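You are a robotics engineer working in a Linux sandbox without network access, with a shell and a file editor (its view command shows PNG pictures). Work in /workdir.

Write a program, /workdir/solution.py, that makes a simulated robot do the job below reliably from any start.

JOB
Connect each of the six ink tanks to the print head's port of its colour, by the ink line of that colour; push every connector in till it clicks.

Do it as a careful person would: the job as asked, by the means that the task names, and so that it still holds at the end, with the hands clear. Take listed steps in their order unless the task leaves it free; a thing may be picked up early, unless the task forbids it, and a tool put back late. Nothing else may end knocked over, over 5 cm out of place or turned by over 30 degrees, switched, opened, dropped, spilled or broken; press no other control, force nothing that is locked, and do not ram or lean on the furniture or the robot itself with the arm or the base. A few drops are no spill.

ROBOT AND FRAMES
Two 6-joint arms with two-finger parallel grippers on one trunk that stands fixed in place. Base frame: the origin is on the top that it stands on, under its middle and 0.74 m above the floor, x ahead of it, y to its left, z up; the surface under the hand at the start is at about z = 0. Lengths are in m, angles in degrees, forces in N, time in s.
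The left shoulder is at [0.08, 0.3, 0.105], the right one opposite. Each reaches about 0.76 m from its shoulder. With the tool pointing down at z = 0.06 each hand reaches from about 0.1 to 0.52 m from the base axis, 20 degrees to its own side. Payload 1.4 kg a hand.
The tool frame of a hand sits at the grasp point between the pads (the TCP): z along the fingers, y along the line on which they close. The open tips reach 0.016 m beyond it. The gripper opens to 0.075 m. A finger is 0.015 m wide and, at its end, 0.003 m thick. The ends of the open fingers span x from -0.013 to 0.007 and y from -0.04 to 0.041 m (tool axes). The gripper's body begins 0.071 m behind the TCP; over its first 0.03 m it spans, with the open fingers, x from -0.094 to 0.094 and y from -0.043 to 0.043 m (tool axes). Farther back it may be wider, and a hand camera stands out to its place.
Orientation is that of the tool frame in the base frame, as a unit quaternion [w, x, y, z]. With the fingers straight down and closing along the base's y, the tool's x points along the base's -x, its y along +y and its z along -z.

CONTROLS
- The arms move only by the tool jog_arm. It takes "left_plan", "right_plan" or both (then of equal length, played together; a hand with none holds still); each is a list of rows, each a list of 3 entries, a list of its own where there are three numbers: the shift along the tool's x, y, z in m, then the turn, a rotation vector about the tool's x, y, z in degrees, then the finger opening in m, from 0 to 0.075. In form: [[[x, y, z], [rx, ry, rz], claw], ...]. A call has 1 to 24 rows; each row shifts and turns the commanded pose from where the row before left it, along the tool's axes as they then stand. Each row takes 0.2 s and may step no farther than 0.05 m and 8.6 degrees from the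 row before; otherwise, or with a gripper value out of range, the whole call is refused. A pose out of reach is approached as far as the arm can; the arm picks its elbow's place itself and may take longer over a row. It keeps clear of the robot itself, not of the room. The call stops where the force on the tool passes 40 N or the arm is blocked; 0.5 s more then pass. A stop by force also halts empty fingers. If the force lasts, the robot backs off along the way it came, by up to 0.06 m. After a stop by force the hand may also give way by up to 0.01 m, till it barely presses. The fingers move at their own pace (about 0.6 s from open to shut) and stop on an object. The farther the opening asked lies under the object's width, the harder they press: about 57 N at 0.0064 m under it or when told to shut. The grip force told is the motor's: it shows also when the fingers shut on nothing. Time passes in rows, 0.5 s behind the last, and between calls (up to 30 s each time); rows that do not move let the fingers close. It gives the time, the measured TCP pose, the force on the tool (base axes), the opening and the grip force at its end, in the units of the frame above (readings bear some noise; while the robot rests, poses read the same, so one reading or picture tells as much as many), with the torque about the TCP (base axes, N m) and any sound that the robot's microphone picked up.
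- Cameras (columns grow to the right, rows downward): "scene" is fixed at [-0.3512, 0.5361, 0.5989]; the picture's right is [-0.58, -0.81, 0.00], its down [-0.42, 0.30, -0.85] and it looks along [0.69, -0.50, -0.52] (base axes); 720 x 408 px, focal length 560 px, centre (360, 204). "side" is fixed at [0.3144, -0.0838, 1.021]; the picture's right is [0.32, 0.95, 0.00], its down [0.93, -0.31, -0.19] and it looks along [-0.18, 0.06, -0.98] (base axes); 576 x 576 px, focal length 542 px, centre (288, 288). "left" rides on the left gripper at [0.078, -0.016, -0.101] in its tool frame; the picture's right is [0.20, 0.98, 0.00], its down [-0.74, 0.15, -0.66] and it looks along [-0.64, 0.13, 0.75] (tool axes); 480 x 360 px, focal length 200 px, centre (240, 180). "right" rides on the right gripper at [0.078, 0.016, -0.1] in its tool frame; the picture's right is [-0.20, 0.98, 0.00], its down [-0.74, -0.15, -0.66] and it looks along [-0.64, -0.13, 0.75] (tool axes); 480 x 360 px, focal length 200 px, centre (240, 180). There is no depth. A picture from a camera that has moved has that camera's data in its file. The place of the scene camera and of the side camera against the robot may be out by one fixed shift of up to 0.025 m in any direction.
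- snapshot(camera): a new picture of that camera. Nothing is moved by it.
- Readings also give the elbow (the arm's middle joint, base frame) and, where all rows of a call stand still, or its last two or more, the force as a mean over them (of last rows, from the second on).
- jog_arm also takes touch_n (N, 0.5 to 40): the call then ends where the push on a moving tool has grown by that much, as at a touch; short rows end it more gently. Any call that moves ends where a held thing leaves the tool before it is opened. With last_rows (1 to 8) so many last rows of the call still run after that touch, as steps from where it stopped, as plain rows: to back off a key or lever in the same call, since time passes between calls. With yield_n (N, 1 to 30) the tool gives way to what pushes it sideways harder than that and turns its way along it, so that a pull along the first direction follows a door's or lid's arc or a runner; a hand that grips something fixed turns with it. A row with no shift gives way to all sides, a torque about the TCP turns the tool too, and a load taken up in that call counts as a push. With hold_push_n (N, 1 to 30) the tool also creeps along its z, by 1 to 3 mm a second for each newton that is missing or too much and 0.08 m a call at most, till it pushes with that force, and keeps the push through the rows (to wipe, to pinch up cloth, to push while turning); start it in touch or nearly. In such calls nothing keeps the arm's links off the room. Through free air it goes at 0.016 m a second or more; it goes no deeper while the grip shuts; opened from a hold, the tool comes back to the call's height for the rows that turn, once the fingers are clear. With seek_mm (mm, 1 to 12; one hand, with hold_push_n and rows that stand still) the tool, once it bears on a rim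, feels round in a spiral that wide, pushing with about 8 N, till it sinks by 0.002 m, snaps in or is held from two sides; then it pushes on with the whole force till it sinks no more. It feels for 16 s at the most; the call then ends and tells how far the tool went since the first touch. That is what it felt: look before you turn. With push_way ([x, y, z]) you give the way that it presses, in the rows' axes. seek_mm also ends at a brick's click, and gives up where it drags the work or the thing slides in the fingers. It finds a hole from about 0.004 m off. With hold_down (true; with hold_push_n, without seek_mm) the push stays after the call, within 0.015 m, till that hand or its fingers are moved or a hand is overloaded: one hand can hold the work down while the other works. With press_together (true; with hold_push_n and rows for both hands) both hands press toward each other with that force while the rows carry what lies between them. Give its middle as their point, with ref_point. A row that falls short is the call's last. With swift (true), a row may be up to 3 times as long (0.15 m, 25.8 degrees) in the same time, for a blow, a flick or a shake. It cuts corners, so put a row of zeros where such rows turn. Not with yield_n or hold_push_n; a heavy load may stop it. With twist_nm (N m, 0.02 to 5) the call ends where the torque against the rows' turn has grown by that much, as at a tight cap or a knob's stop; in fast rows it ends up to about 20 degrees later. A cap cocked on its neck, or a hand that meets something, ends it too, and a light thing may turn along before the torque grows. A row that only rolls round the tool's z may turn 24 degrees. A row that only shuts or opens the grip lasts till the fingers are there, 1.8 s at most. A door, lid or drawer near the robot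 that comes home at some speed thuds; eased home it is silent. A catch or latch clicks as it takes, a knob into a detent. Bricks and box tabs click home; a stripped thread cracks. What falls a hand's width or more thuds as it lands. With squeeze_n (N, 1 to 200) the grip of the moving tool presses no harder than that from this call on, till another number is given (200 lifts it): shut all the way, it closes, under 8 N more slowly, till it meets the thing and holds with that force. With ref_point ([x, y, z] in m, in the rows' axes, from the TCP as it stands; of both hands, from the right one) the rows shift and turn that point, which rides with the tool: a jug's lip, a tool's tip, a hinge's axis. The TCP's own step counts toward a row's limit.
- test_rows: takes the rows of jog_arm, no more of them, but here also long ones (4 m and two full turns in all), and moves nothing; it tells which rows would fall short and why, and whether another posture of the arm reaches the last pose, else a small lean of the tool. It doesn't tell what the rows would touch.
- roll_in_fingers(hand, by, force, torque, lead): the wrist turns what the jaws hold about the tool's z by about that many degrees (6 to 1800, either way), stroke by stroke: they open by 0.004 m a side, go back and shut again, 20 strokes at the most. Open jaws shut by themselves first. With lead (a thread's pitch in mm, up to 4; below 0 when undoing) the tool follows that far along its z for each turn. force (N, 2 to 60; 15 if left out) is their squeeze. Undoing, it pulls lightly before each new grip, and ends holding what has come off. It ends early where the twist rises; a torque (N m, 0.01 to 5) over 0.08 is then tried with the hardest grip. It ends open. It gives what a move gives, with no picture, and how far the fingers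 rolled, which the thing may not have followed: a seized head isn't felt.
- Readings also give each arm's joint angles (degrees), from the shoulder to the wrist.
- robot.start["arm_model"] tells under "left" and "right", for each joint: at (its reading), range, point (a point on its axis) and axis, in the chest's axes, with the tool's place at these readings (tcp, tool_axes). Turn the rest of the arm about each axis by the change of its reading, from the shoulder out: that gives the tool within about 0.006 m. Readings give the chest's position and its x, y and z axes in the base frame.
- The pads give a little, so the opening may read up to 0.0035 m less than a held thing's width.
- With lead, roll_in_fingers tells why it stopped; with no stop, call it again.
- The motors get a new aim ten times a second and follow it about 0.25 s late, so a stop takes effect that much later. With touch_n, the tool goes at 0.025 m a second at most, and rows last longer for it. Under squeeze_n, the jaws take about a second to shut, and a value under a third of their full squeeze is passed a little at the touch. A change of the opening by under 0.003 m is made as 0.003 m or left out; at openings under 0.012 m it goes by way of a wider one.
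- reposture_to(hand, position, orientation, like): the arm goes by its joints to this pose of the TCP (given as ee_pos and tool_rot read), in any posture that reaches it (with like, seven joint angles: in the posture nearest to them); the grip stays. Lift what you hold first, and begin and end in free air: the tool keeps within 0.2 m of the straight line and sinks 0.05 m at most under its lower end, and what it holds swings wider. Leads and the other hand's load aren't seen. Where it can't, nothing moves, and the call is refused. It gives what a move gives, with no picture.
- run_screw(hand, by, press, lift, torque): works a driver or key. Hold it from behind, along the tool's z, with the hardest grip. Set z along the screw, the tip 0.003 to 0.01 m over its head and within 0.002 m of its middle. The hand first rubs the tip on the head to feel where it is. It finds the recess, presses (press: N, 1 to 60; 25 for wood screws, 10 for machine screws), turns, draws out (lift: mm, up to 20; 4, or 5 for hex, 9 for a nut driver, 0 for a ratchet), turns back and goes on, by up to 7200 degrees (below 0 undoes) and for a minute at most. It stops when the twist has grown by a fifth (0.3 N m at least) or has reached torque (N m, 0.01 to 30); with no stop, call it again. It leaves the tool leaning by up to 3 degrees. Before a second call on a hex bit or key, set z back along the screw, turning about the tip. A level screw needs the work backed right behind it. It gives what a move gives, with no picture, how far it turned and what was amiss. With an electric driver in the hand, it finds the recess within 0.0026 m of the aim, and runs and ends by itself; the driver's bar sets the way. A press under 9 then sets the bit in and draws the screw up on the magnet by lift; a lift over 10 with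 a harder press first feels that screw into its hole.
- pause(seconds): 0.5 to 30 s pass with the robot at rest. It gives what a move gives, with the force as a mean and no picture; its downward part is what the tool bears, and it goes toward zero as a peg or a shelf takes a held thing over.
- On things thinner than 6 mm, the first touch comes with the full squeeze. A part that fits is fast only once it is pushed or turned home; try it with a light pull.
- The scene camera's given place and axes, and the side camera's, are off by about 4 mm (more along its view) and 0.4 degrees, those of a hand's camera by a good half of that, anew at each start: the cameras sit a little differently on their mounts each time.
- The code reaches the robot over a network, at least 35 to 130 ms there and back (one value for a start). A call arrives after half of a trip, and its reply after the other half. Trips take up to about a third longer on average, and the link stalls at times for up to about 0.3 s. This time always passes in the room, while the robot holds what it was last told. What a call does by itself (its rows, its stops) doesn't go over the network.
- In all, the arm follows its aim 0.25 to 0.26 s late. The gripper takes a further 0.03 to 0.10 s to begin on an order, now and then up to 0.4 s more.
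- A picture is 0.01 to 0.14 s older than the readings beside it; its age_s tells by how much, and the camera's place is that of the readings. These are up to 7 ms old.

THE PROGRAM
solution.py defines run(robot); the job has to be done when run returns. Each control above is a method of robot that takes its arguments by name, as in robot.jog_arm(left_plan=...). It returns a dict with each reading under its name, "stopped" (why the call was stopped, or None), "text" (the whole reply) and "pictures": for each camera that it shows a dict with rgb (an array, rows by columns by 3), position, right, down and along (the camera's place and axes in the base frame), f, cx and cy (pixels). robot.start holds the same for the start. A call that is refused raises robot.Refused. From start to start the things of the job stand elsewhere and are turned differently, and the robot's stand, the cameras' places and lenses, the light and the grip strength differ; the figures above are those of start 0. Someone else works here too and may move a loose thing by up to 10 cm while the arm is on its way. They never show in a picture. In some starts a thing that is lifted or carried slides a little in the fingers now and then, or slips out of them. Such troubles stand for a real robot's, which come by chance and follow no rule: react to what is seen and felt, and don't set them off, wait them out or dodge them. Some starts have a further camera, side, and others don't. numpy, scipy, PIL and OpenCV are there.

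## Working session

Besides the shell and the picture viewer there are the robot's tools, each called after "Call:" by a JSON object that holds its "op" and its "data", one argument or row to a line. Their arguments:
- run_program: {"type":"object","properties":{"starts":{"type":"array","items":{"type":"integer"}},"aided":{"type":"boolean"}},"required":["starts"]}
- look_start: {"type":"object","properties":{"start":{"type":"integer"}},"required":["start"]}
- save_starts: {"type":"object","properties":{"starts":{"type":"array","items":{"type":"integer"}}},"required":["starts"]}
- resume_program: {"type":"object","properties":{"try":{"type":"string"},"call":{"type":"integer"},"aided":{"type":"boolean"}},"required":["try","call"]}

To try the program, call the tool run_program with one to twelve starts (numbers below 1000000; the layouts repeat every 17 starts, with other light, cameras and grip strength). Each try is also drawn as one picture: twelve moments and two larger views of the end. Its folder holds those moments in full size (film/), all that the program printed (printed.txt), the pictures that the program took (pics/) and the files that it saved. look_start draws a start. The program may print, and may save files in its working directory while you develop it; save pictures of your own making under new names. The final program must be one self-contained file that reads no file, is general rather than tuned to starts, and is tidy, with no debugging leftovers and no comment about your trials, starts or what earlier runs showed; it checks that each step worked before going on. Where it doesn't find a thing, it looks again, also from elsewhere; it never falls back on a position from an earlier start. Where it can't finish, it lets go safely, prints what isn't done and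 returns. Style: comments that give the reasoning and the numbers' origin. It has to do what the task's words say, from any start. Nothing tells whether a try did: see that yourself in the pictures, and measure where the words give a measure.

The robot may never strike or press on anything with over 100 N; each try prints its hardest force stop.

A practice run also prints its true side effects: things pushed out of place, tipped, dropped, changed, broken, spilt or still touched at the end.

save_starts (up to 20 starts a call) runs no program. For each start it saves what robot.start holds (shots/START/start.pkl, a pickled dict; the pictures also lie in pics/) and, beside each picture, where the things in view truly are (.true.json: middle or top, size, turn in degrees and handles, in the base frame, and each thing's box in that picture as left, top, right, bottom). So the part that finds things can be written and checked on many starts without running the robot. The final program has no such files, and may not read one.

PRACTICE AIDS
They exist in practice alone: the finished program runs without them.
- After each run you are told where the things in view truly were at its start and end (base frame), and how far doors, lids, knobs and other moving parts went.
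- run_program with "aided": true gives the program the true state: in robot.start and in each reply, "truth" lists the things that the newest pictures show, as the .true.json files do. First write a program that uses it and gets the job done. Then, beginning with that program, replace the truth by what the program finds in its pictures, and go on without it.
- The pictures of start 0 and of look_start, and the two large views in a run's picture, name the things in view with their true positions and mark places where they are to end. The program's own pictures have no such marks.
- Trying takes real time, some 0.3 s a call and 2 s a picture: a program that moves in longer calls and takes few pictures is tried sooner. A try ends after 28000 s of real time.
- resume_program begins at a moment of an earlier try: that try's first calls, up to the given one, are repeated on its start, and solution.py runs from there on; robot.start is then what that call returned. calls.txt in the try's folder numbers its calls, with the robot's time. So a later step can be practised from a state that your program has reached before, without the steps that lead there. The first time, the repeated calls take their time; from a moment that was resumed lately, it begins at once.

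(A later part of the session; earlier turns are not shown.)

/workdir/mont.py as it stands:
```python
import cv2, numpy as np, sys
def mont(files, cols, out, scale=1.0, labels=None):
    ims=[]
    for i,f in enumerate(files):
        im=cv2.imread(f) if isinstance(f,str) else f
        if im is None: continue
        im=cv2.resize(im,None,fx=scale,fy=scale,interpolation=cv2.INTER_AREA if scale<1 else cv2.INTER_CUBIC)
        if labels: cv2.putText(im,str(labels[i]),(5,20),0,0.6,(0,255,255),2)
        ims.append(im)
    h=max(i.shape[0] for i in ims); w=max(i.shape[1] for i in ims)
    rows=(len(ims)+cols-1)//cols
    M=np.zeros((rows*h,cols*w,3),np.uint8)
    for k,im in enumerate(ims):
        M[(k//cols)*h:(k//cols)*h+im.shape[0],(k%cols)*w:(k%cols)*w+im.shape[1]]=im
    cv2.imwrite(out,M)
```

```bash
cd /workdir && cat src/50*.py src/60*.py
```

```text
# --------------------------------------------------------------------------- moving a hand

# Balls that cover a hand, in tool axes: x, y, z, radius. The fingers' come in mirrored pairs
# and move outward with the opening.
FINGER_BALLS = np.array([[-0.003, 0.001, 0.008, 0.008], [-0.012, 0.004, -0.020, 0.016], [-0.048, 0.012, -0.046, 0.014],
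                         [-0.086, 0.016, -0.068, 0.015], [-0.005, 0.014, -0.062, 0.018]])
BODY_BALLS = np.array([[-0.044, 0.0, -0.108, 0.052], [-0.044, 0.0, -0.166, 0.045], [0.025, 0.0, -0.110, 0.015]])
CAMERA_RADIUS, LINK_RADIUS, POST_RADIUS = 0.02, 0.042, 0.05
MOTOR_OUT, MOTOR_RADIUS = 0.066, 0.039  # the wrist's yaw motor stands out along its axis
# The boxes seen from the side, as steps: how far behind the front each begins, its top, and
# whether it is only on the tanks' side. Bases, the head's pipes, tanks, caps and bottles, the head's board.
STEPS = [(0.0, 0.087, False), (0.008, 0.135, False), (0.008, 0.205, True), (0.04, 0.24, True), (0.08, 0.24, False)]
HOSE_TOP = 0.045  # plugged hoses leave their ports at 0.04 m and sag from there
MOST_LAG = 0.018  # the soft wrist gives 0.003 to 0.005 m a newton, so this tells a pull of about 5 N


class Hand:
    """Moves one arm. Poses here are true ones; the reading errors are put in and taken out."""

    def __init__(self, cell, name):
        self.cell, self.name, self.side = cell, name, SIDE[name]
        self.arm = cell.rig.arms[name]
        self.chain = self.arm.chain
        self.opening = cell.reply[name + "_width"]
        self.towing = False  # whether a line is in the fingers
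        self.rest = np.array([0.20, self.side * 0.50, 0.18]), tool_rot(self.side * np.radians(45), np.radians(10))
        self.rest_balls = self.balls(self.chain.joints(*self.rest), 0.075)

    def reading(self, key):
        return self.cell.reply[f"{self.name}_{key}"]

    def read_q(self):
        return self.chain.joints(*read_pose(self.cell.reply, self.name))

    def q(self):
        return self.arm.true_joints(self.read_q())

    def pose(self):
        return self.chain.pose(self.q())

    def look(self):
        reply = self.cell.robot.snapshot(camera=self.name)
        note_truth(reply)  #dev
        return Shot(self.arm, reply["pictures"][self.name], self.reading("width"))

    # ---- room

    def balls(self, q, opening):
        """Centres and radii of the balls round the hand (first) and round the two long links."""
        points, axes, pos, rot = self.chain.links(q)
        fingers = FINGER_BALLS + [0, opening / 2, 0, 0]
        local = np.vstack([fingers, fingers * [1, -1, 1, 1], BODY_BALLS, np.r_[self.arm.mount_pos, CAMERA_RADIUS]])
        hand = pos[..., None, :] + local[:, :3] @ np.swapaxes(rot, -1, -2)
        motor = points[..., 4:5, :] - MOTOR_OUT * axes[..., 4:5, :]
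        share = np.linspace(0, 1, 5)[:, None]
        links = [points[..., i:i + 1, :] * (1 - share) + points[..., i + 1:i + 2, :] * share for i in (2, 1)]
        return np.concatenate([hand, motor] + links, -2), np.r_[local[:, 3], MOTOR_RADIUS, np.full(10, LINK_RADIUS)]

    def box_gaps(self, points):
        rig = self.cell.rig
        ahead, gaps = rig.before_fronts(points), np.inf
        aside = -np.inf if rig.tanks is None else (rig.boxes[:, 1].mean() - points[..., 1]) * (1 - 2 * rig.tanks) + 0.02
        for back, top, tanks_only in STEPS:
            beyond = np.stack(np.broadcast_arrays(ahead + back, points[..., 2] - top, aside if tanks_only else -np.inf))
            gaps = np.minimum(gaps, np.linalg.norm(np.maximum(beyond, 0), axis=0))
        return gaps

    def room(self, q, opening, floor=True):
        """The least gap to the boxes, the robot and (with floor) the lines."""
        centres, radii = self.balls(q, opening)
        gaps = np.minimum(self.box_gaps(centres), np.hypot(centres[..., 0], centres[..., 1]) - POST_RADIUS)
        if floor:
            gaps = np.minimum(gaps, centres[..., 2] - HOSE_TOP)
        others, other_radii = self.cell.other(self).rest_balls  # only one arm works at a time
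        apart = np.linalg.norm(centres[..., None, :] - others, axis=-1) - other_radii
        gaps = np.minimum(gaps, apart.min(-1) - 0.01) - radii
        hand, own = centres[..., :-10, :], centres[..., -5:, :]
        own = np.concatenate([own, np.broadcast_to(self.chain.base + 0.035 * UP, own[..., :1, :].shape)], -2)
        apart = np.linalg.norm(hand[..., None, :] - own[..., None, :, :], axis=-1).min(-1)
        return np.minimum(gaps.min(-1), (apart - POST_RADIUS - radii[:-10]).min(-1))

    def can_stand(self, pos, rot, opening, gap=0.005, floor=True):
        """Whether poses leave this gap, and of each joint's range a degree per millimetre of it."""
        q = self.chain.joints(pos, rot)
        return (self.chain.slack(q) > np.radians(1000 * gap)) & (self.room(q, opening, floor) > gap)

    # ---- motion

    def jog(self, rows, **options):
        """Send rows, a call's worth at a time; returns why it stopped, or None."""
        for first in range(0, len(rows), 24):
            self.cell.reply = self.cell.robot.jog_arm(**{self.name + "_plan": rows[first:first + 24]}, **options)
            if self.cell.reply["stopped"] and not options: log('   STOP', self.cell.reply["stopped"][:120], extras(self.cell.reply))  #dev
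            if self.cell.reply["stopped"]:
                break
        return self.cell.reply["stopped"]

    def rows(self, poses, step=0.04):
        """Rows that lead the command through these poses, counted from the first of them."""
        rows = []
        for (pos, rot), (next_pos, next_rot) in zip(poses, poses[1:]):
            swing = rotvec_of(rot.T @ next_rot)
            count = int(np.ceil(max(np.linalg.norm(next_pos - pos) / step, np.degrees(np.linalg.norm(swing)) / 8, 1)))
            for i in range(count):
                shift = (rot @ turn(swing * i / count)).T @ (next_pos - pos) / count
                rows.append([shift.tolist(), np.degrees(swing / count).tolist(), float(self.opening)])
        return rows

    def tow(self, rows):
        """Send rows a few centimetres at a time, and take them all back where the line catches on something."""
        pos, rot = read_pose(self.cell.reply, self.name)
        sent, way = 0, 0.0
        lags = []  #dev
        for count, (shift, swing, _) in enumerate(rows, 1):
            pos, rot = pos + rot @ shift, rot @ turn(np.radians(swing))
            way += np.linalg.norm(shift) + 0.0005 * np.linalg.norm(swing)
            if way > 0.018 or count == len(rows):
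                stopped = self.jog(rows[sent:count])
                sent, way = count, 0.0
                lags.append(round(1e3 * np.linalg.norm(self.reading("ee_pos") - pos)))  #dev
                if stopped or np.linalg.norm(self.reading("ee_pos") - pos) > MOST_LAG:
                    log('   SNAG', lags, self.reading('ft_force')); keep(self.look(), 'snag')  #dev
                    back = [[(-turn(-np.radians(swing)) @ shift).tolist(), np.negative(swing).tolist(), opening]
                            for shift, swing, opening in rows[:sent][::-1]]
                    self.jog([] if stopped else back)
                    return "caught"
        log('   lag', max(lags))  #dev
        return None

    def follow(self, true_qs, step=0.04, **options):
        """Through these joint angles; returns why it stopped, or None."""
        poses = [read_pose(self.cell.reply, self.name)] + [self.chain.pose(self.arm.read_joints(q)) for q in true_qs]
        if self.towing and len(true_qs) > 1:
            return self.tow(self.rows(poses, 0.02))
        return self.jog(self.rows(poses, step), **options)

    def line(self, pos, rot, step=0.03, **options):
        """Straight to a pose close by; the caller knows that the way is free."""
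        return self.follow([self.chain.joints(pos, rot)], step, **options)

    def miss(self, pos, rot):
        """How far the hand is from a pose; a degree counts as half a millimetre."""
        at, turned = self.pose()
        return np.linalg.norm(at - pos) + np.degrees(np.linalg.norm(rotvec_of(turned.T @ rot))) * 0.0005

    def at_work(self):
        return self.miss(*self.rest) > 0.03

    def settle(self, pos, rot, within=0.0015, tries=3):
        """Friction leaves the arm a millimetre or two short; ask for the rest again."""
        for _ in range(tries):
            if self.miss(pos, rot) < within or self.line(pos, rot):
                break

    def grip(self, opening, **options):
        self.opening = opening
        self.jog([[[0, 0, 0], [0, 0, 0], float(opening)]], **options)

    def route(self, goal, allowed=None):
        """Joint angles along a free way to the goal: direct, or by a few turning points."""
        start = self.q()
        opening = max(self.opening, self.reading("width"))
        least = min(0.012, self.room(start, opening) - 0.002, self.room(goal, opening) - 0.002)

        def leg(a, b):
            qs = np.linspace(a, b, int(np.abs(b - a).max() / np.radians(4)) + 2)
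            free = (self.room(qs, opening) > least).all()
            return list(qs[1:]) if free and (allowed is None or allowed(*self.chain.pose(qs))) else None

        def backed_off(q):
            pos, rot = self.chain.pose(q)
            qs = self.chain.joints(pos + [[-0.02, 0, 0.02], [-0.05, 0, 0.03], [0, 0, 0.06], [-0.08, 0, 0.08]], rot)
            return [[]] + [[q] for q in qs[self.chain.slack(qs) > 0]]

        middle = (start + goal) / 2
        tucked = [[np.r_[middle[0], np.radians([lean, 105 - lean, 60]), middle[4:]]] for lean in (0, -25)]
        ways = [a + via + b for via in [[]] + tucked for a in backed_off(start) for b in backed_off(goal)]
        places, rots = self.chain.pose(np.linspace(start, goal, 6))
        for rise in (0.0, 0.02):  # with the tool on a straight line
            straight = self.chain.joints(np.linspace(places[0], places[-1], 6) + rise * UP, rots)[1:-1]
            ways += [list(straight)] if self.chain.slack(straight).min() > 0 else []
        ways = [[start] + way + [goal] for way in ways]
        for way in sorted(ways, key=lambda way: np.abs(np.diff(way, axis=0)).max(1).sum() + 0.1 * len(way)):
            path = []
            for a, b in zip(way, way[1:]):
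                part = leg(a, b)
                if part is None:
                    break
                path += part
            else:
                return path
        return None

    def travel(self, pos, rot, allowed=None):
        """Go to a pose in free air, after the other arm has made room; False where that fails."""
        other = self.cell.other(self)
        if other.at_work() and not other.go(*other.rest):
            return False
        return self.go(pos, rot, allowed)

    def go(self, pos, rot, allowed=None):
        goal = self.chain.joints(pos, rot)
        path = self.route(goal, allowed) if self.chain.slack(goal) > 0 else None
        if path is None or self.follow(path) or self.miss(pos, rot) > 0.04:
            log('   go failed', self.name, pos, np.degrees(yaw_tilt(rot)).round(), 'no path' if path is None else '')  #dev
            return False
        self.settle(pos, rot, 0.004, 2)
        return True


class Cell:
    """The robot with its two hands and what it knows of the ports."""

    def __init__(self, robot):
        self.robot, self.reply = robot, robot.start
        self.rig = Rig(robot.start)
        self.hands = {name: Hand(self, name) for name in SIDE}

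    def other(self, hand):
        return self.hands["right" if hand.name == "left" else "left"]
# --------------------------------------------------------------------------- choosing moves

# At a port the fingers must lean forward by 42 degrees or more, or their wings meet the tanks;
# past 50 degrees the camera meets the table at the pick-up.
PLUG_TILT = np.radians(43)
HOVER = 0.06         # height over a grasp from which it is looked at and begun
HOSE_LENGTH = 0.455  # from collar to collar; measured in pictures
HOSE_REACH = 0.43    # the rest is kept as slack

# For each thing to grasp: its height, the fingertips' height over the table, the pads' place along
# it, and what the opening may read when shut (the pads give by a millimetre).
#   connector: low, so that it holds firmly, and behind the middle, so that the fingertips stop short of
#   the box; a wider reading means that a hose is caught beside its 0.015 m body
THINGS = {"connector": (0.015, 0.003, -0.006, (0.0125, 0.0151)), "hose": (0.008, -0.0005, 0.0, (0.0008, 0.006))}


class Grasp:
    """One way to take hold of something that lies on the table: the hand's turn against it, and its tilt."""

    def __init__(self, hand, twist=0.0, tilt=PLUG_TILT, thing="connector"):
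        self.hand, self.twist, self.tilt, self.thing = hand, twist, tilt, thing
        self.top, self.height, self.along, self.widths = THINGS[thing]
        self.opening = 0.023 + 0.02 * abs(np.sin(twist))

    def shut(self):
        """Shut fingers have turned the thing into line with them."""
        return Grasp(self.hand, np.pi * round(self.twist / np.pi), self.tilt, self.thing)

    def holds(self):
        return self.widths[0] < self.hand.reading("width") < self.widths[1]

    def pose(self, middle, heading):
        """The tool pose for things that lie at these middles and headings.

        The fingers' ends lie 0.016 m beyond the TCP and span -0.013 to 0.007 m in its x; that
        gives their lowest corner, and the middle of what they cover lies 0.003 to 0.006 m
        ahead of the TCP.
        """
        heading = np.asarray(heading)
        below = 0.016 * np.cos(self.tilt) + max(0.007 * np.sin(self.tilt), -0.013 * np.sin(self.tilt))
        pos = middle + self.along * level(heading) - (0.003 + 0.003 * self.tilt / PLUG_TILT) * level(heading + self.twist)
        rot = tool_rot(heading + self.twist, self.tilt)
        return pos * [1, 1, 0] + (self.height + below) * UP - rot @ self.hand.arm.finger_shift(), rot

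    def yaw(self, middle, heading):
        """The hand's heading, counted on past half a turn as its joints have to."""
        outward = heading_of(middle - self.hand.chain.base)
        return outward + wrap(heading + self.twist - outward)

    def possible(self, middle, heading, gap=0.004):
        pos, rot = self.pose(middle, heading)
        return (self.hand.can_stand(pos, rot, self.opening, gap, floor=False)
                & self.hand.can_stand(pos + HOVER * UP, rot, self.opening, gap))

    def crowding(self, middle, heading, obstacles):
        """A cost for coming close to other connectors."""
        centres, radii = self.hand.balls(self.hand.chain.joints(*self.pose(middle, heading)), self.opening)
        apart = np.linalg.norm(centres[..., :-10, None, :] - obstacles, axis=-1).min(-1)
        return 3 * ramp((apart - radii[:-10]).min(-1) - LYING_Z, 0.004, -0.006)


def hands_for(cell, box, slot):
    """The hands that can plug at this port, the nearer one first."""
    port, inward = cell.rig.port(box, slot), cell.rig.inward(box)
    places = port + np.outer([-0.026, -0.07], inward) + np.outer([0.011, 0.045], UP)
    rot = tool_rot(heading_of(inward), PLUG_TILT)
    able = [hand for hand in cell.hands.values() if hand.chain.slack(hand.chain.joints(places, rot)).min() > np.radians(6)]
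    return sorted(able, key=lambda hand: abs(hand.chain.base[1] - port[1]))


def patch(middle, heading, alongs, asides):
    """A grid of points round things that lie at these middles and headings."""
    alongs, asides = (np.ravel(values)[:, None] for values in np.meshgrid(alongs, asides))
    heading = np.asarray(heading)[..., None]
    return middle[..., None, :] + alongs * level(heading) + asides * level(heading + np.pi / 2)


class End:
    """A free end of a line, and the ways to get it into its port.

    Costs are in rough units of trouble: laying a connector down anew counts about 3.
    """

    def __init__(self, cell, table, seen, box):
        self.cell, self.table, self.seen, self.box = cell, table, seen, box
        self.colour = seen.colour
        self.hands = hands_for(cell, box, table.slot(box, self.colour))
        self.obstacles, self.hose_gaps = table.obstacles(seen), table.hose_gaps(self.colour)
        self.anchor = table.anchor(self.colour)
        self.far_end = self.anchor
        if self.anchor is None:
            other = table.ends(self.colour)[1 - box]
            self.far_end = other.middle - COLLAR_END * level(other.heading)

    def tangle(self, middle, heading):
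        """From 0 to 1: whether other hoses lie on a connector or where the fingers close on it."""
        points = patch(middle, heading, np.arange(-0.02, 0.021, 0.005), np.arange(-0.014, 0.015, 0.007))
        return ramp(self.hose_gaps(points.reshape(-1, *points.shape[-2:])).min(-1), 0.005, 0.001).reshape(np.shape(heading))

    def urgency(self):
        """From 0 to 1: how deep the connector lies in the half oval that plugged hoses will come to cover."""
        rig, middle = self.cell.rig, self.seen.middle
        return ramp((rig.before_fronts(middle) / 0.2) ** 2 + ((middle[1] - rig.boxes[:, 1].mean()) / 0.33) ** 2, 1.2, 0.3)

    def disturbance(self):
        """A cost for what plugging this end now does to its own line and to the other free connectors."""
        rig, middle = self.cell.rig, self.seen.middle
        collar, out = self.table.seat(self.box, self.colour, -COLLAR_END), -rig.inward(self.box)
        span = np.linalg.norm(collar - self.far_end)
        # Of two free ends the one that pulls the hose along goes first; a pushed hose swings about.
        cost = 0.5 + 20 * max(0.38 - span, 0) if self.anchor is None else 0.0
        # The plugged hose bows out about like this cubic curve.
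        bow = 0.56 * np.sqrt(max(HOSE_LENGTH**2 - span**2, 0.01)) * out
        t = np.linspace(0, 1, 40)[:, None]
        curve = (collar + (self.far_end - collar) * t**2 * (3 - 2 * t)
                 + 3 * t * (1 - t) * bow * (1 - t if self.anchor is None else 1))
        swept = np.array([middle, collar, middle + 0.25 * unit(self.far_end - middle)], np.float32)[:, :2].copy()
        for other in self.table.loose:
            if other.colour != self.colour:
                covered = ramp(np.linalg.norm((curve - other.middle)[:, :2], axis=1).min(), 0.05, 0.015)
                cost += max(2 * covered, ramp(cv2.pointPolygonTest(swept, tuple(other.middle[:2]), True), -0.01, 0.0))
        return cost

    def plugging_grasps(self):
        """(cost, grasp, None) of each way to take the connector so that it can be plugged in at once."""
        at = self.seen.middle, self.seen.heading
        grasps = [(rank + abs(twist) / 10, Grasp(hand, np.radians(twist)))
                  for rank, hand in enumerate(self.hands) for twist in (0, 8, -8, 16, -16, 24, -24)]
        return [(cost + grasp.crowding(*at, self.obstacles), grasp, None) for cost, grasp in grasps if grasp.possible(*at)]

    def landings(self, middle, heading):
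        """Costs, middles and headings of the best places to lay the connector, from where it is now."""
        grid = np.mgrid[0.16:0.38:0.02, -0.24:0.25:0.03, -90:91:15].reshape(3, -1)
        middles = np.c_[grid[0], middle[1] + grid[1], np.full(grid.shape[1], LYING_Z)]
        headings = np.radians(grid[2])
        swing = wrap(headings - heading)
        span = np.linalg.norm(middles - COLLAR_END * level(headings) - self.far_end, axis=-1)
        pushed = np.maximum(np.linalg.norm(middle - COLLAR_END * level(heading) - self.far_end) - 0.03 - span, 0)
        costs = (np.abs(swing) + 6 * np.linalg.norm(middles - middle, axis=-1) + 10 * pushed
                 + 4 * ramp(np.linalg.norm(middles[:, None] - self.obstacles, axis=-1).min(-1), 0.06, 0.025)
                 + 2 * self.tangle(middles, headings) + ramp(self.hose_gaps(middles[None])[0], 0.035, 0.02))
        fine = self.cell.rig.before_fronts(middles + TIP * level(headings)) > 0.06
        fine &= (span < HOSE_REACH) | (self.anchor is None)
        middles, headings, swing, costs = middles[fine], headings[fine], swing[fine], costs[fine]
        # The stiff hose turns a connector back by up to a third of its turn once it is let go.
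        after = np.full(len(costs), np.inf)
        for rank, hand in enumerate(self.hands):
            grasp = Grasp(hand)
            fits = grasp.possible(middles, headings) & grasp.possible(middles, headings - swing / 3)
            after = np.minimum(after, np.where(fits, rank + grasp.crowding(middles, headings, self.obstacles), np.inf))
        best = np.argsort(costs + after)[:min(300, np.isfinite(after).sum())]
        return (costs + after)[best], middles[best], headings[best]

    def best_landing(self, held, middle, heading, landings):
        """(cost, middle, heading) of the best landing for a hand that holds the connector like this, or None."""
        costs, *places = landings
        if not len(costs):
            return None
        # Turning the long way round would put a loop in the hose.
        fits = held.possible(*places) & (np.abs(held.yaw(*places) - held.yaw(middle, heading)) < np.pi)
        costs = np.where(fits, costs + held.crowding(*places, self.obstacles), np.inf)
        return (costs.min(), *(values[np.argmin(costs)] for values in places)) if fits.any() else None

    def moving_grasps(self):
        """(cost, grasp, (middle, heading)) of each way to lay the connector where a plugging grasp fits."""
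        at = self.seen.middle, self.seen.heading
        landings, found = self.landings(*at), []
        for hand in self.cell.hands.values():
            for twist in (0, 180, 15, -15, 165, -165):
                for tilt in (0, 20, 40, -15):
                    grasp = Grasp(hand, np.radians(twist), np.radians(tilt))
                    landing = grasp.possible(*at) and self.best_landing(grasp.shut(), *at, landings)
                    if landing:
                        cost = 3 + (twist % 180 != 0) * 1.5 + abs(tilt) / 60 + (hand not in self.hands[:1]) * 0.5
                        found.append((cost + landing[0] + grasp.crowding(*at, self.obstacles), grasp, landing[1:]))
        return found


def hose_pull(cell, table, colour, lost):
    """(grasp, point, heading, shift) for pulling a line's end into the open by its hose, or None.

    lost is where that end lies, if known; else it is taken to be the far end of what shows of the hose.
    """
    points, headings = table.hose_spots(colour)
    if not len(points):
        return None
    anchor = table.anchor(colour)
    if lost is None:
        known = [seen.middle for seen in table.ends(colour)] + [points.mean(0)] if anchor is None else [anchor]
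        lost = points[np.argmax(np.linalg.norm(points - known[0], axis=1))]
    # The pull leads to the middle of the open table, and keeps the hose to a plugged end slack.
    fronts, middle = cell.rig.boxes[:, 0].min(), cell.rig.boxes[:, 1].mean()
    shifts = 0.11 * unit(np.array([fronts - 0.22, np.clip(lost[1], middle - 0.15, middle + 0.15), lost[2]]) - lost)
    away = np.linalg.norm(points - lost, axis=1)
    costs = 25 * np.abs(away - 0.06) + 3 * ramp(table.hose_gaps(colour)(points[None])[0], 0.022, 0.01)
    if anchor is not None:
        spans = np.linalg.norm(points + shifts - anchor, axis=1)
        costs[spans > np.maximum(np.linalg.norm(points - anchor, axis=1), HOSE_REACH - 0.04 - away)] = np.inf
    best = (np.inf, None)
    for hand in cell.hands.values():
        for twist in (0, np.pi):
            for tilt in (0, 20, 40, -15):
                grasp = Grasp(hand, twist, np.radians(tilt), "hose")
                fits = grasp.possible(points, headings) & grasp.possible(points + shifts, headings)
                total = np.where(fits, costs + abs(tilt) / 40 + grasp.crowding(points, headings, table.obstacles()), np.inf)
                i = np.argmin(total)
                best = min(best, (total[i], (grasp, points[i], headings[i], shifts)), key=lambda option: option[0])
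    return best[1]
```

```bash
cd /workdir && cat src/65*.py src/70*.py
```

```text
# --------------------------------------------------------------------------- plugging in

# How far a joint's servo gives way per N m, measured by pushing. The wrist is so soft that a
# plain push of 20 N would tip the hand by over 15 degrees and wedge the connector.
SERVO_GIVE = np.radians([0.19, 0.19, 0.19, 5.3, 5.3, 5.3])
MOST_LEAD = 0.09  # the robot stops as blocked where the command leads the tool by 0.1 m
MOST_PUSH = 30.0  # N; push fits take up to about 25 N, and a call stops at 40 N


class Plugging:
    """Brings the connector in a hand into its port."""

    def __init__(self, cell, grasp, box, slot, middle, axis):
        self.cell, self.grasp, self.hand, self.box, self.slot = cell, grasp, grasp.hand, box, slot
        self.middle, self.axis = middle, axis  # of the connector, in tool axes
        self.bias = np.zeros(3)                # what the last picture adds to the arm's model
        self.command = read_pose(cell.reply, self.hand.name)  # what the servos aim at, while in touch
        self.torques = np.zeros(6)             # what they bear for the push
        self.arrived = self.clicked = False

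    def frame(self):
        """Rows: into the port, to the left, up."""
        inward = self.cell.rig.inward(self.box)
        return np.array([inward, np.cross(UP, inward), UP])

    def tip(self):
        return self.middle + TIP * self.axis

    def pose(self, place):
        """The tool pose that holds the connector level, its tip at this place in the port's frame."""
        frame = self.frame()
        tilt = np.clip(np.arctan2(self.axis[2], -self.axis[0]), np.radians(41), np.radians(50))
        rot = tool_rot(heading_of(frame[0]), tilt)
        return self.cell.rig.port(self.box, self.slot) + place @ frame - self.bias - rot @ self.tip(), rot

    def place(self):
        """Where the tip is in the port's frame; a push bends the arm by more than its motors read."""
        pos, rot = self.hand.chain.pose(self.hand.q() - self.hand.arm.errors[1] * self.torques)
        return self.frame() @ (pos + rot @ self.tip() + self.bias - self.cell.rig.port(self.box, self.slot))

    def look(self, pitch):
        """Measure the connector in the fingers and the ports beyond; False if it isn't there."""
        if not self.grasp.holds():
            log('   lost it', self.hand.reading('width'))  #dev
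            return False
        rig, shot = self.cell.rig, self.hand.look()
        measure_rings(rig, shot)
        if len(shot.rings) > 2:
            rig.shots.append(shot)
            rig.solve(1)
        self.middle, self.axis, contrast = fit_held(shot, self.middle, self.axis, np.array([0.003, 0.003, 0.002, pitch]))
        pos, rot = self.hand.pose()
        self.bias = shot.from_tool(self.tip()) - pos - rot @ self.tip()
        keep(shot, 'held', held=(self.middle, self.axis), port=(self.box, self.slot)); log('   held', (self.middle * 1e3).round(1), 'tilt %.1f c %.2f' % (np.degrees(np.arctan2(self.axis[2], -self.axis[0])), contrast), 'rings', len(shot.rings), 'bias', (self.bias * 1e3).round(1), 'place', (self.place() * 1e3).round(1), 'w', self.hand.reading('width'))  #dev
        return contrast > 0.25

    def press(self, place, push=0.0, step=0.012):
        """Aim the servos so that the tip, resting at this place, pushes straight in with this force.

        The wrist's servo is aimed as far ahead as it will give way. What would take more lead
        than that comes from the stiff joints alone, as a push that also bears down. Returns
        False after a stop.
        """
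        hand = self.hand
        q = hand.chain.joints(*self.pose(place))
        pos, rot = hand.chain.pose(q)
        slopes = hand.chain.jacobian(q, pos + rot @ self.tip())[:3]
        ahead, _, upward = self.frame() @ slopes
        give = SERVO_GIVE + hand.arm.errors[1]
        beyond = max(push - MOST_LEAD / np.linalg.norm(hand.chain.jacobian(q, pos)[:3] @ (give * ahead)), 0)
        self.torques = push * ahead - beyond * ahead[3] / upward[3] * upward
        command = hand.chain.pose(hand.arm.read_joints(q) + give * self.torques)
        stopped = hand.jog(hand.rows([self.command, command], step))
        self.clicked |= place[0] > 0 and push >= 0 and "snap" in self.cell.reply.get("heard", "")
        self.command = command
        if stopped:
            self.command, self.torques = read_pose(self.cell.reply, hand.name), np.zeros(6)
        log('   press', (np.array(place) * 1e3).round(1), push, '->', (self.place() * 1e3).round(1), 'yt', np.degrees(yaw_tilt(hand.pose()[1])).round(1), 'F', hand.reading('ft_force'), self.cell.reply.get('heard', ''))  #dev
        return not stopped

    def line_up(self, offset):
        """Close in on the port in short steps, so that the joints' friction keeps its sign."""
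        for gap in (0.010, 0.008, 0.006, 0.005):
            self.hand.line(*self.pose(offset - [gap, 0, 0]))
            if gap < 0.009 and np.abs(self.place() - offset)[1:].max() < 0.0007:
                break
        log('   lined', (self.place() * 1e3).round(1))  #dev
        self.command = read_pose(self.cell.reply, self.hand.name)

    def enter(self, offset):
        """Slide the tip into the hole. On a miss the soft wrist lets it slide down the box's front."""
        self.press(offset + [0.009, 0, 0], step=0.003)
        depth, _, rise = self.place() - offset
        return self.clicked or (depth > 0.001 and depth + rise > -0.0005)

    def push_home(self):
        """Push harder and harder till it clicks, then ease off so that the hand won't spring.

        Easing off also lets a cocked connector right itself, so a second push may do it.
        """
        for first, share in ((3.0, 0.5), (12.0, 1.0)):
            if self.clicked:
                break
            place = self.place() * [1, share, share]
            for push in np.arange(first, MOST_PUSH + 1, 3.0):
                if self.clicked or not (self.grasp.holds() and self.press(place + [0.0015, 0, 0], push)):
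                    break
                place[0] = min(self.place()[0], SPIGOT + 0.006)
            self.press(place)

    def draw_back(self):
        """Take the tip out again, with a light straight pull where it sticks; False if it stays in."""
        for pull in (0.0, 4.0, 8.0):
            place = self.place()
            self.press(place - [0.006, 0, 0], -pull)
            if self.place()[0] < place[0] - 0.003:
                break
        else:
            self.press(place)
            return False
        self.press(np.array([-0.016, 0.0, 0.0]), step=0.004)
        return True

    def run(self, allowed):
        """True once the connector sits in its port, clicked or not; else the hand ends in front of it."""
        hand = self.hand
        over = np.array([-0.035, 0.0, 0.035])
        self.arrived = hand.travel(*self.pose(over), allowed)
        if not (self.arrived and self.look(0.05)):
            return False
        pushes = 0
        for offset in np.array([[0, 0, 0.5], [0, 0, 0.5], [0, 0, 4], [0, 0, -3]]) / 1000:
            # Coming down close to the front leaves hoses that cross there under the connector.
            ways = [hand.chain.joints(*self.pose(offset + [-0.015, 0, rise])) for rise in (0.025, 0.0)]
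            if pushes == 2 or hand.follow(ways) or not self.look(0.035):
                break
            self.line_up(offset)
            if self.enter(offset):
                pushes += 1
                self.push_home()
            if self.clicked or not self.draw_back():
                return True
        hand.line(*self.pose(over))
        return False
# --------------------------------------------------------------------------- the job

BOX_NAMES = ("tank", "print head")
MOST_GAP = 0.003  # a connector that hasn't clicked stands out by 0.004 m or more
MOST_MOVES = 16  # for one line; two to four are the rule
# Where the left hand looks from at first (the right one mirrored): x, y, z, yaw, tilt. The
# ports are seen from many sides, which is what tells the joints' errors apart.
FIRST_VIEWS = [(0.26, 0.36, 0.16, 0, 8), (0.28, 0.34, 0.10, -55, 35), (0.30, 0.20, 0.08, 0, 42), (0.30, 0.0, 0.10, 0, 42),
               (0.27, 0.08, 0.10, 55, 30), (0.26, 0.10, 0.16, 0, 8), (0.18, 0.10, 0.14, 0, 0), (0.18, 0.36, 0.14, 0, 8)]
# The hand's tilt and how far it stands before a spot, so that the spot shows above the fingertips.
TABLE_STANCES = ((8, 0.04), (8, 0.085), (-12, -0.02), (-12, -0.07))
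PORT_STANCES = ((25, 0.085), (35, 0.12))


class Job:
    def __init__(self, robot):
        self.cell = Cell(robot)
        self.rig, self.hands = self.cell.rig, self.cell.hands
        self.table = Table(self.rig)
        self.moves = dict.fromkeys(COLOURS, 0)
        self.hints = {colour: [] for colour in COLOURS}  # where a line's free ends should be by now
        self.searched = set()                            # lines sought in vain since their last move
        self.failures = []                               # (colour, place, kind) of each move that came to nothing
        self.silent = set()                              # ends that went in without a click

    # ---- looking

    def survey(self):
        """Find the ports and the lines; where that fails, look again from a little to either side."""
        for hand in self.hands.values():
            # The hands start close over the boxes: first straight back and up.
            hand.opening = 0.0
            hand.line(np.array([0.25, hand.pose()[0][1], 0.17]), tool_rot(0.0, np.radians(10)))
        shots = []
        for shift in ([0, 0, 0], [-0.02, -0.07, 0.02], [-0.02, 0.07, 0.02]):
            for hand in self.hands.values():
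                for x, y, z, yaw, tilt in FIRST_VIEWS:
                    if hand.travel(np.add([x, hand.side * y, z], shift), tool_rot(hand.side * np.radians(yaw), np.radians(tilt))):
                        shots.append(hand.look())
            if find_boxes(self.rig, shots):
                for arm in self.rig.arms.values():
                    if any(shot.arm is arm for shot in shots):
                        arm.measure_fingertip([shot for shot in shots if shot.arm is arm])
                # Steep pictures place things best, so they have the last word.
                for shot in sorted(shots, key=lambda shot: -shot.rot[2, 2]):
                    self.table.note(shot)
                return True
        return False

    def look_at(self, spot, yaws=(0, 45, -45, 90, -90), stances=TABLE_STANCES):
        """A picture of a spot, from the first of these sides that a hand can reach; None if from none."""
        hands = sorted(self.hands.values(), key=lambda hand: abs(hand.chain.base[1] - spot[1]) - 0.25 * hand.at_work())
        for yaw in np.radians(yaws):
            for hand in hands:
                for tilt, ahead in stances:
                    pos, rot = np.r_[spot[:2], 0.16] - ahead * level(yaw), tool_rot(yaw, np.radians(tilt))
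                    if hand.can_stand(pos, rot, hand.opening):
                        hand.opening = 0.0
                        if hand.travel(pos, rot):
                            return self.table.note(hand.look())
        return None

    def locate(self, colour):
        """Look where a line's free ends should be, from three sides, and then all over its reach."""
        table, anchor = self.table, self.table.anchor(colour)
        centre = np.r_[0.3, self.rig.boxes[:, 1].mean(), 0.0]
        grid = [np.array([x, y, 0.0]) for x in (self.rig.boxes[:, 0].min() - 0.09, 0.22, 0.12) for y in np.arange(-0.6, 0.61, 0.2)]
        grid = [spot for spot in grid if np.linalg.norm(spot - (centre if anchor is None else anchor)) < 0.55]
        grid.sort(key=lambda spot: min(np.linalg.norm(spot - hint) for hint in self.hints[colour] or [centre]))
        sides = ((0, 45, -45, 90, -90), (60, 30, 90), (-60, -30, -90))
        for spot, yaws in [(hint, yaws) for yaws in sides for hint in self.hints[colour]] + [(spot, sides[0]) for spot in grid]:
            if table.known(colour):
                return
            if all(np.linalg.norm(seen.middle - spot) > 0.08 for seen in table.ends(colour)):
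                self.look_at(spot, yaws)
        if not table.known(colour):
            log(' NOT FOUND', colour)  #dev
            self.searched.add(colour)

    # ---- handling

    def sight(self, seen, grasp):
        """Bring the hand over a connector and measure it afresh from there; None if that fails."""
        hand, table = grasp.hand, self.table
        for _ in range(3):
            pos, rot = grasp.pose(seen.middle, seen.heading)
            if not hand.travel(pos + HOVER * UP, rot):
                return None
            view = table.note(hand.look())
            fresh = [new for new in table.ends(seen.colour) if new.shot is view.shot and np.linalg.norm(new.middle - seen.middle) < 0.15]
            # A hose may hide much of it from here, but it is enough to see that it still lies there.
            new = fresh[0] if fresh else fit_lying(view, seen.colour, seen.middle, seen.heading)
            moved = np.linalg.norm(new.middle - seen.middle)
            log('   sight', bool(fresh), new.middle[:2], '%.0f' % np.degrees(new.heading), new.fit.round(2), 'moved %.1f' % (moved * 1e3)); tag('hover', used=(new.colour, new.middle, new.heading), prior=(seen.middle, seen.heading))  #dev
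            if not fresh and (new.fit[0] < 0.52 or moved > 0.015):
                table.forget(seen.colour, seen.middle)
                return None
            if not grasp.possible(new.middle, new.heading, 0.0005):
                log('   not possible')  #dev
                return None
            if moved < 0.015:
                # Lengthwise this flat view is no better than the last one, so the two are averaged.
                way = level(new.heading)
                new.middle = new.middle + np.clip((seen.middle - new.middle) @ way / 2, -0.003, 0.003) * way
                return new
            seen = new
        return None

    @staticmethod
    def lower(hand, pos, rot):
        """Gently down to a pose close below; False if something is in the way."""
        if not hand.line(pos, rot, 0.005, touch_n=8):
            hand.settle(pos, rot, 0.002, 1)
        log('   down', ((hand.pose()[0] - pos) * 1e3).round(1), (hand.cell.reply['stopped'] or '')[:70])  #dev
        return hand.pose()[0][2] - pos[2] < 0.003

    @staticmethod
    def let_go(hand, away):
        """Open the fingers, not so wide as to meet the neighbours, and leave by this shift."""
        hand.grip(0.026)
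        hand.towing = False
        pos, rot = hand.pose()
        hand.line(pos + away, rot)

    def close_on(self, grasp, middle, heading):
        """Take hold of something below the hand; True if the opening shows that it worked.

        The fingers come down shut and open only just over the thing. So they part any hoses
        that hang over it, and can't get one between them.
        """
        hand = grasp.hand
        pos, rot = grasp.pose(middle, heading)
        top = pos + (grasp.top + 0.002 - grasp.height) * UP
        hand.settle(top + 0.025 * UP, rot, tries=2)
        self.lower(hand, top, rot)
        hand.grip(grasp.opening)
        hand.settle(top, rot, tries=1)
        reached = self.lower(hand, pos, rot)
        for rise in (0.0, 0.002) if reached else ():  # a little higher, the fingers miss a hose that lies alongside
            if rise:
                hand.grip(grasp.opening)
                hand.settle(pos + rise * UP, rot, 0.0008)
            hand.grip(0.0)
            log('   grip', hand.reading('width'))  #dev
            if grasp.holds():
                hand.towing = True
                return True
            if hand.reading("width") < grasp.widths[0]:
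                break
        keep(hand.look(), 'failed')  #dev
        self.let_go(hand, HOVER * UP)
        return False

    @staticmethod
    def lift(hand, way):
        """Lift a connector backward and nose down, which sheds the hoses that lie over its tip."""
        pos, rot = hand.pose()
        for back, dip in ((0.04, 30), (0.04, 15), (0.04, 0), (0.02, 15), (0.02, 0), (0.0, 0)):
            places = pos + np.outer([0.02, 0.045, 0.07, 0.07], UP) - np.outer([0.15, 0.7, 1, 1], back * way)
            rots = np.array([turn(np.radians(dip) * share * np.cross(UP, way)) @ rot for share in (0, 1, 1, 0)])
            if hand.can_stand(places, rots, 0.015, 0.0005, floor=False).all():
                break
        return not hand.follow(hand.chain.joints(places, rots))

    def take(self, seen, grasp):
        """Take hold of a connector. Returns its middle and axis in tool axes, or None."""
        hand = grasp.hand
        hand.opening = 0.0
        seen = self.sight(seen, grasp)
        if seen is None:
            return None
        self.table.forget(seen.colour, seen.middle)
        if not self.close_on(grasp, seen.middle, seen.heading):
            return None
        # Shut fingers have centred the connector and turned it into line with them.
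        pos, rot = hand.pose()
        way = level(yaw_tilt(rot)[0] + grasp.shut().twist)
        middle = rot.T @ (seen.middle + grasp.along * (level(seen.heading) - way) - pos)
        middle[1] = hand.arm.finger_shift()[1]
        return middle, unit(rot.T @ way * [1, 0, 1])

    def put_down(self, held, landing=None, allowed=None):
        """Lay what the hand holds at a landing, or else just below, a safe way from the boxes; True in the first case."""
        hand = held.hand
        if hand.reading("width") < 0.0005:  # it has slipped out
            hand.towing = False
            return False
        pos, rot = held.pose(*landing) if landing else hand.pose()
        landed = bool(landing) and hand.travel(pos + HOVER * UP, rot, allowed)
        if not landed:
            pos, rot = hand.pose()
            pos[0] -= np.clip(0.08 - self.rig.before_fronts(pos), 0, max(pos[2] - 0.02, 0))
            hand.line(pos, rot)
            pos[2] = held.pose(pos, 0.0)[0][2]
        hand.line(pos + min(hand.pose()[0][2] - pos[2], 0.025) * UP, rot)
        self.lower(hand, pos + 0.001 * UP, rot)
        self.let_go(hand, HOVER * UP)
        return landed

    def carry(self, end, grasp, landing):
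        """Take a free end to its landing or, without one, into its port; True if it got there."""
        hand, table, colour = grasp.hand, self.table, end.colour
        others = [seen.middle for seen in table.ends(colour) if seen is not end.seen]
        self.hints[colour] = [end.seen.middle] + others
        held = self.take(end.seen, grasp)
        if held is None:
            return False
        table.forget(colour)
        grasp, (middle, axis) = grasp.shut(), held
        lifted = self.lift(hand, hand.pose()[1] @ axis) and grasp.holds()

        def span(pos, rot):
            return np.linalg.norm(pos + rot @ (middle - COLLAR_END * axis) - end.anchor, axis=-1)

        def allowed(pos, rot):
            return end.anchor is None or span(pos, rot).max() < max(HOSE_REACH + 0.015, span(*hand.pose()) + 0.003)

        plugging = Plugging(self.cell, grasp, end.box, table.slot(end.box, colour), middle, axis)
        if lifted and landing is None and plugging.run(allowed):
            table.plugged.add((end.box, colour))
            if not plugging.clicked:
                self.silent.add((end.box, colour))
            log(' PLUGGED', colour, end.box, 't', self.cell.reply['time_s'])  #dev
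            self.let_go(hand, -0.055 * hand.pose()[1][:, 2])
            done, here = True, table.seat(end.box, colour, -COLLAR_END)
            self.hints[colour] = []
        else:
            spare = None
            if plugging.arrived:  # it was brought to the port in vain
                at = hand.pose()[0], yaw_tilt(hand.pose()[1])[0]
                spare = end.best_landing(grasp, *at, end.landings(*at))
                log('   spare', spare)  #dev
            done = self.put_down(grasp, spare[1:] if spare else lifted and landing, allowed) and landing is not None
            here = hand.pose()[0] * [1, 1, 0]
            self.hints[colour] = [here]
        # The other end is dragged along where the hose doesn't reach it any more.
        self.hints[colour] += [here + (other - here) * min((HOSE_LENGTH + COLLAR_END) / np.linalg.norm(other - here), 1) for other in others]
        return done

    def pull_by_hose(self, colour, lost):
        """Drag an end that can't be seen or taken where it lies into the open; True if it moved."""
        table = self.table
        others = [seen.middle for seen in table.ends(colour) if seen.middle is not lost]
        if lost is not None:
            self.look_at(lost)
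        plan = hose_pull(self.cell, table, colour, lost)
        log(' pull', colour, lost, plan and (plan[0].hand.name, np.degrees([plan[0].twist, plan[0].tilt]).round(), plan[1], round(np.degrees(plan[2])), plan[3]))  #dev
        if plan is None:
            return False
        grasp, point, heading, shift = plan
        hand = grasp.hand
        hand.opening = 0.0
        pos, rot = grasp.pose(point, heading)
        if not hand.travel(pos + HOVER * UP, rot):
            return False
        # From here the camera looks along the hose, so that its height makes no error across it.
        table.note(hand.look())
        points, _ = table.hose_spots(colour)
        if not len(points) or np.linalg.norm(points - point, axis=1).min() > 0.03:
            return False
        point = points[np.argmin(np.linalg.norm(points - point, axis=1))]
        if not (grasp.possible(point, heading, 0.0005) and self.close_on(grasp, point, heading)):
            return False
        pos, rot = grasp.pose(point, heading)
        caught = hand.follow(hand.chain.joints(pos + [0.03 * UP, 0.03 * UP + shift, 0.006 * UP + shift], rot))
        self.let_go(hand, HOVER * UP)
        table.forget(colour)
        self.hints[colour] = [(point if lost is None else lost) + shift] + others
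        return not caught

    # ---- checking

    def seat_gap(self, box, colour, view):
        """How far a connector stands out of its port, or None if it isn't there; any doubt gets a second look."""
        home, inward, found = self.table.seat(box, colour), self.rig.inward(box), []
        for yaws in (None, (30, -30), (-30, 0)):
            view = self.look_at(home, yaws, PORT_STANCES) if yaws else view
            if view is not None:
                gap, fit = fit_seated(view, colour, home, inward)
                log('   seat', box, colour, '%.1f %.2f' % (gap * 1e3, fit)); tag('final')  #dev
                found += [gap] if fit > 0.6 else []
                if found and found[-1] < MOST_GAP:
                    break
        return min(found, default=None)

    def push_again(self, box, colour, gap):
        """Take hold of a connector that sits loosely in its port, and push it home."""
        slot, inward = self.table.slot(box, colour), self.rig.inward(box)
        middle = self.table.seat(box, colour, -gap)
        for hand in hands_for(self.cell, box, slot)[:1]:
            grasp = Grasp(hand)
            pos, rot = grasp.pose(middle - 0.002 * inward, heading_of(inward))
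            pos += (PORT_Z - LYING_Z) * UP
            hand.opening = 0.028
            if hand.travel(pos - 0.055 * rot[:, 2], rot):
                hand.line(pos, rot, 0.005, touch_n=8)
                hand.grip(0.0)
                pos, rot = hand.pose()
                plugging = Plugging(self.cell, grasp, box, slot, rot.T @ (middle - pos), rot.T @ inward)
                plugging.push_home()
                log(' again', colour, box, gap, plugging.clicked, hand.reading('width'))  #dev
                self.let_go(hand, -0.055 * rot[:, 2])

    def check(self):
        """Look at every plugged end, and mend what isn't home; True if all was well."""
        well = True
        for box in (0, 1):
            for first in (0, 3):
                ends = [(box, colour) for colour in self.rig.colours[box][first:first + 3] if (box, colour) in self.table.plugged]
                view = ends and self.look_at(self.rig.port(box, first + 1), (0, 30, -30), PORT_STANCES)
                for end, gap in [(end, self.seat_gap(*end, view)) for end in ends]:
                    if gap is None:
                        log(' check: out', end)  #dev
                        self.table.plugged.remove(end)
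                        self.hints[end[1]] = [self.table.seat(*end, -0.05) * [1, 1, 0]]
                        well = False
                    elif gap >= MOST_GAP or end in self.silent:
                        self.push_again(*end, max(gap, 0))
                        well = False
                    self.silent.discard(end)
        return well

    # ---- deciding

    def setbacks(self, end, kind):
        """A cost for the moves that have failed about where this end lies, most for those of this kind."""
        return sum(1 + 2 * (other_kind == kind) for colour, place, other_kind in self.failures
                   if colour == end.colour and np.linalg.norm(place - end.seen.middle) < 0.08)

    def best_move(self, end):
        """(cost, kind, grasp, landing) for one end."""
        moves = [(12, "pull", None, None)] + [(cost, "plug", *rest) for cost, *rest in end.plugging_grasps()]
        if min(cost + self.setbacks(end, kind) for cost, kind, *_ in moves) > 3 + self.setbacks(end, "move"):
            moves += [(cost, "move", *rest) for cost, *rest in end.moving_grasps()]
        return min(((cost + self.setbacks(end, kind), kind, *rest) for cost, kind, *rest in moves), key=lambda move: move[0])

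    def choose(self, colours):
        """The end to deal with next and its move, or None.

        What an end itself costs has to be paid sooner or later, so it counts little. It counts
        more to get connectors out of the way before plugged hoses come to lie over them.
        """
        ends = [End(self.cell, self.table, seen, box) for colour in colours if self.table.known(colour)
                for seen, box in zip(self.table.ends(colour), self.table.open_boxes(colour))]
        ranks = [end.disturbance() - 3 * end.urgency() + end.tangle(end.seen.middle, end.seen.heading)
                 + self.setbacks(end, None) for end in ends]
        best, least = None, np.inf
        for i in np.argsort(ranks):
            if ranks[i] < least:
                cost, *move = self.best_move(ends[i])
                if ranks[i] + 0.35 * cost < least:
                    best, least = (ends[i], *move), ranks[i] + 0.35 * cost
                    note = 'rank %.1f cost %.1f' % (ranks[i], cost)  #dev
        if best: log(' choose', best[0].colour, best[0].box, best[1], note, best[0].seen.middle[:2], '%.0f' % np.degrees(best[0].seen.heading), best[2] and (best[2].hand.name[0], np.degrees([best[2].twist, best[2].tilt]).round()), best[3] and (best[3][0][:2], round(np.degrees(best[3][1]))), 'tg %.1f' % best[0].tangle(best[0].seen.middle, best[0].seen.heading), 't', round(self.cell.reply['time_s']), '#', len(SHOTS))  #dev
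        return best

    def step(self):
        """Make the least troublesome move; False once none is left."""
        colours = [colour for colour in COLOURS if self.table.open_boxes(colour) and self.moves[colour] < MOST_MOVES]
        if not colours:
            return False
        for colour in colours:
            if colour not in self.searched:
                self.locate(colour)
        choice = self.choose(colours)
        if choice is None:
            colour = colours[0]
            self.pull_by_hose(colour, None)
        else:
            end, kind, grasp, landing = choice
            colour = end.colour
            if not (self.carry(end, grasp, landing) if grasp else self.pull_by_hose(colour, end.seen.middle)):
                self.failures.append((colour, end.seen.middle, kind))
        self.moves[colour] += 1
        self.searched.discard(colour)
        return True

    def run(self):
        if not self.survey():
            print("Not done: the ports were not found.")
            return
        log('boxes', self.rig.boxes.ravel(), len(self.table.loose), 'loose', self.rig.tanks, *[(a.finger_shift() * 1e3).round(1) for a in self.rig.arms.values()])  #dev
        for _ in range(4):
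            while self.step():
                pass
            if self.check():
                break
        for hand in self.hands.values():
            hand.travel(*hand.rest)
        print("plugged", len(self.table.plugged), "t", self.cell.reply["time_s"])
```

```bash
cd /workdir && cat dev.py lg.py ed.py sh.py
```

```text
# ---- dev helpers
import pickle, time
np.set_printoptions(precision=4,suppress=True,linewidth=220)
LOGF=None; SHOTS=[]
def log(*a):
    global LOGF
    if LOGF is None: LOGF=open('dev.txt','w')
    print(*a,file=LOGF,flush=True)
D=np.radians
TRUTH=[None]
def note_truth(r): TRUTH[0]=[t for t in r.get('truth',[]) if 'connector' in t['name']]
def tag(t,**k): SHOTS[-1].update(tag=t,**k)
def keep(shot,tag,**extra):
    SHOTS.append(dict(truth=getattr(shot,'truth',None),tag=tag,hand=shot.arm.hand,rgb=shot.rgb,f=shot.f,centre=shot.centre,q=shot.q,opening=shot.opening,pos=shot.pos,rot=shot.rot,tool_pos=shot.tool_pos,tool_rot=shot.tool_rot,**extra))
def save_shots(cell):
    pickle.dump(dict(shots=SHOTS,start=cell.robot.start,errors={h:a.errors for h,a in cell.rig.arms.items()},boxes=cell.rig.boxes,colours=cell.rig.colours),open('shots.pkl','wb'))
def extras(r): return {k:v for k,v in r.items() if not k.startswith(('left_','right_','chest','text','pictures','stopped','time_s','truth')) and 'joints allow' not in k}
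def conns(truth): return [t for t in truth if 'connector' in t['name']]

_look=Hand.look
def _look2(self):
    s=_look(self); s.truth=TRUTH[0]; return s
Hand.look=_look2
import sys,re
# one line per move
for r in sys.argv[1:]:
    out=[]; 
    for l in open(r+'/dev.txt').read().split('\n'):
        l=re.sub(r'array|np\.float64','',l); l=re.sub(r'(0\.\d\d\d)\d',r'\1',l) if not l.startswith('   grip') else l; l=re.sub(r'\s+',' ',l).replace('[ ','[').replace(' ]',']').strip()
        if l.startswith(('choose','pull','NOT','boxes','Trace','check')): out.append(l.replace('choose ','').replace(' None',''))
        elif l.startswith(('press','held','lined')): 
            if l.startswith('lined'): out[-1]+=' L'
            if 'snap' in l: out[-1]+='!'+l.split('] ')[1].split('.')[0]
        elif l.startswith('sight'): out[-1]+=' |s'+l[6]+l.split('moved')[1]
        elif l.startswith('down'): out[-1]+=' d'+l.split(']')[0].split(' ')[-1]+('S' if 'stopped' in l else '')
        elif l.startswith('grip'): out[-1]+=' g%.1f'%(float(l.split()[1])*1e3)
        elif l.startswith('PLUGGED'): out[-1]+=' OK'
        elif l and out: out[-1]+=' <'+l[:70]+'>'
    print('==',r); print('\n'.join(out))
def sub(f,old,new):
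    f='src/'+f if '/' not in f else f
    s=open(f).read(); assert s.count(old)==1,(f,old[:50],s.count(old)); open(f,'w').write(s.replace(old,new))
def between(f,a,b,new):
    f='src/'+f if '/' not in f else f
    s=open(f).read(); assert s.count(a)==1,(f,a,s.count(a)); i=s.index(a); j=s.index(b,i) if b else len(s); open(f,'w').write(s[:i]+new+s[j:])
# usage: sh.py scale crop(0/1) run:idx,idx run:idx ...
import sys,pickle,cv2
from mont import *
sc=float(sys.argv[1]); crop=int(sys.argv[2]); ims=[];labs=[]
for a in sys.argv[3:]:
    r,idx=a.split(':'); L=pickle.load(open('runs/'+r+'/shots.pkl','rb'))['shots']
    for i in eval('['+idx+']'):
        if i<len(L): ims.append((L[i]['rgb'][70:220,150:350] if crop else L[i]['rgb'][:270])[...,::-1].copy()); labs.append(f"{r[-3:]} {i} {L[i]['tag']}")
mont(ims,int(1700//(ims[0].shape[1]*sc)),'viz/a.png',sc,labs)
```

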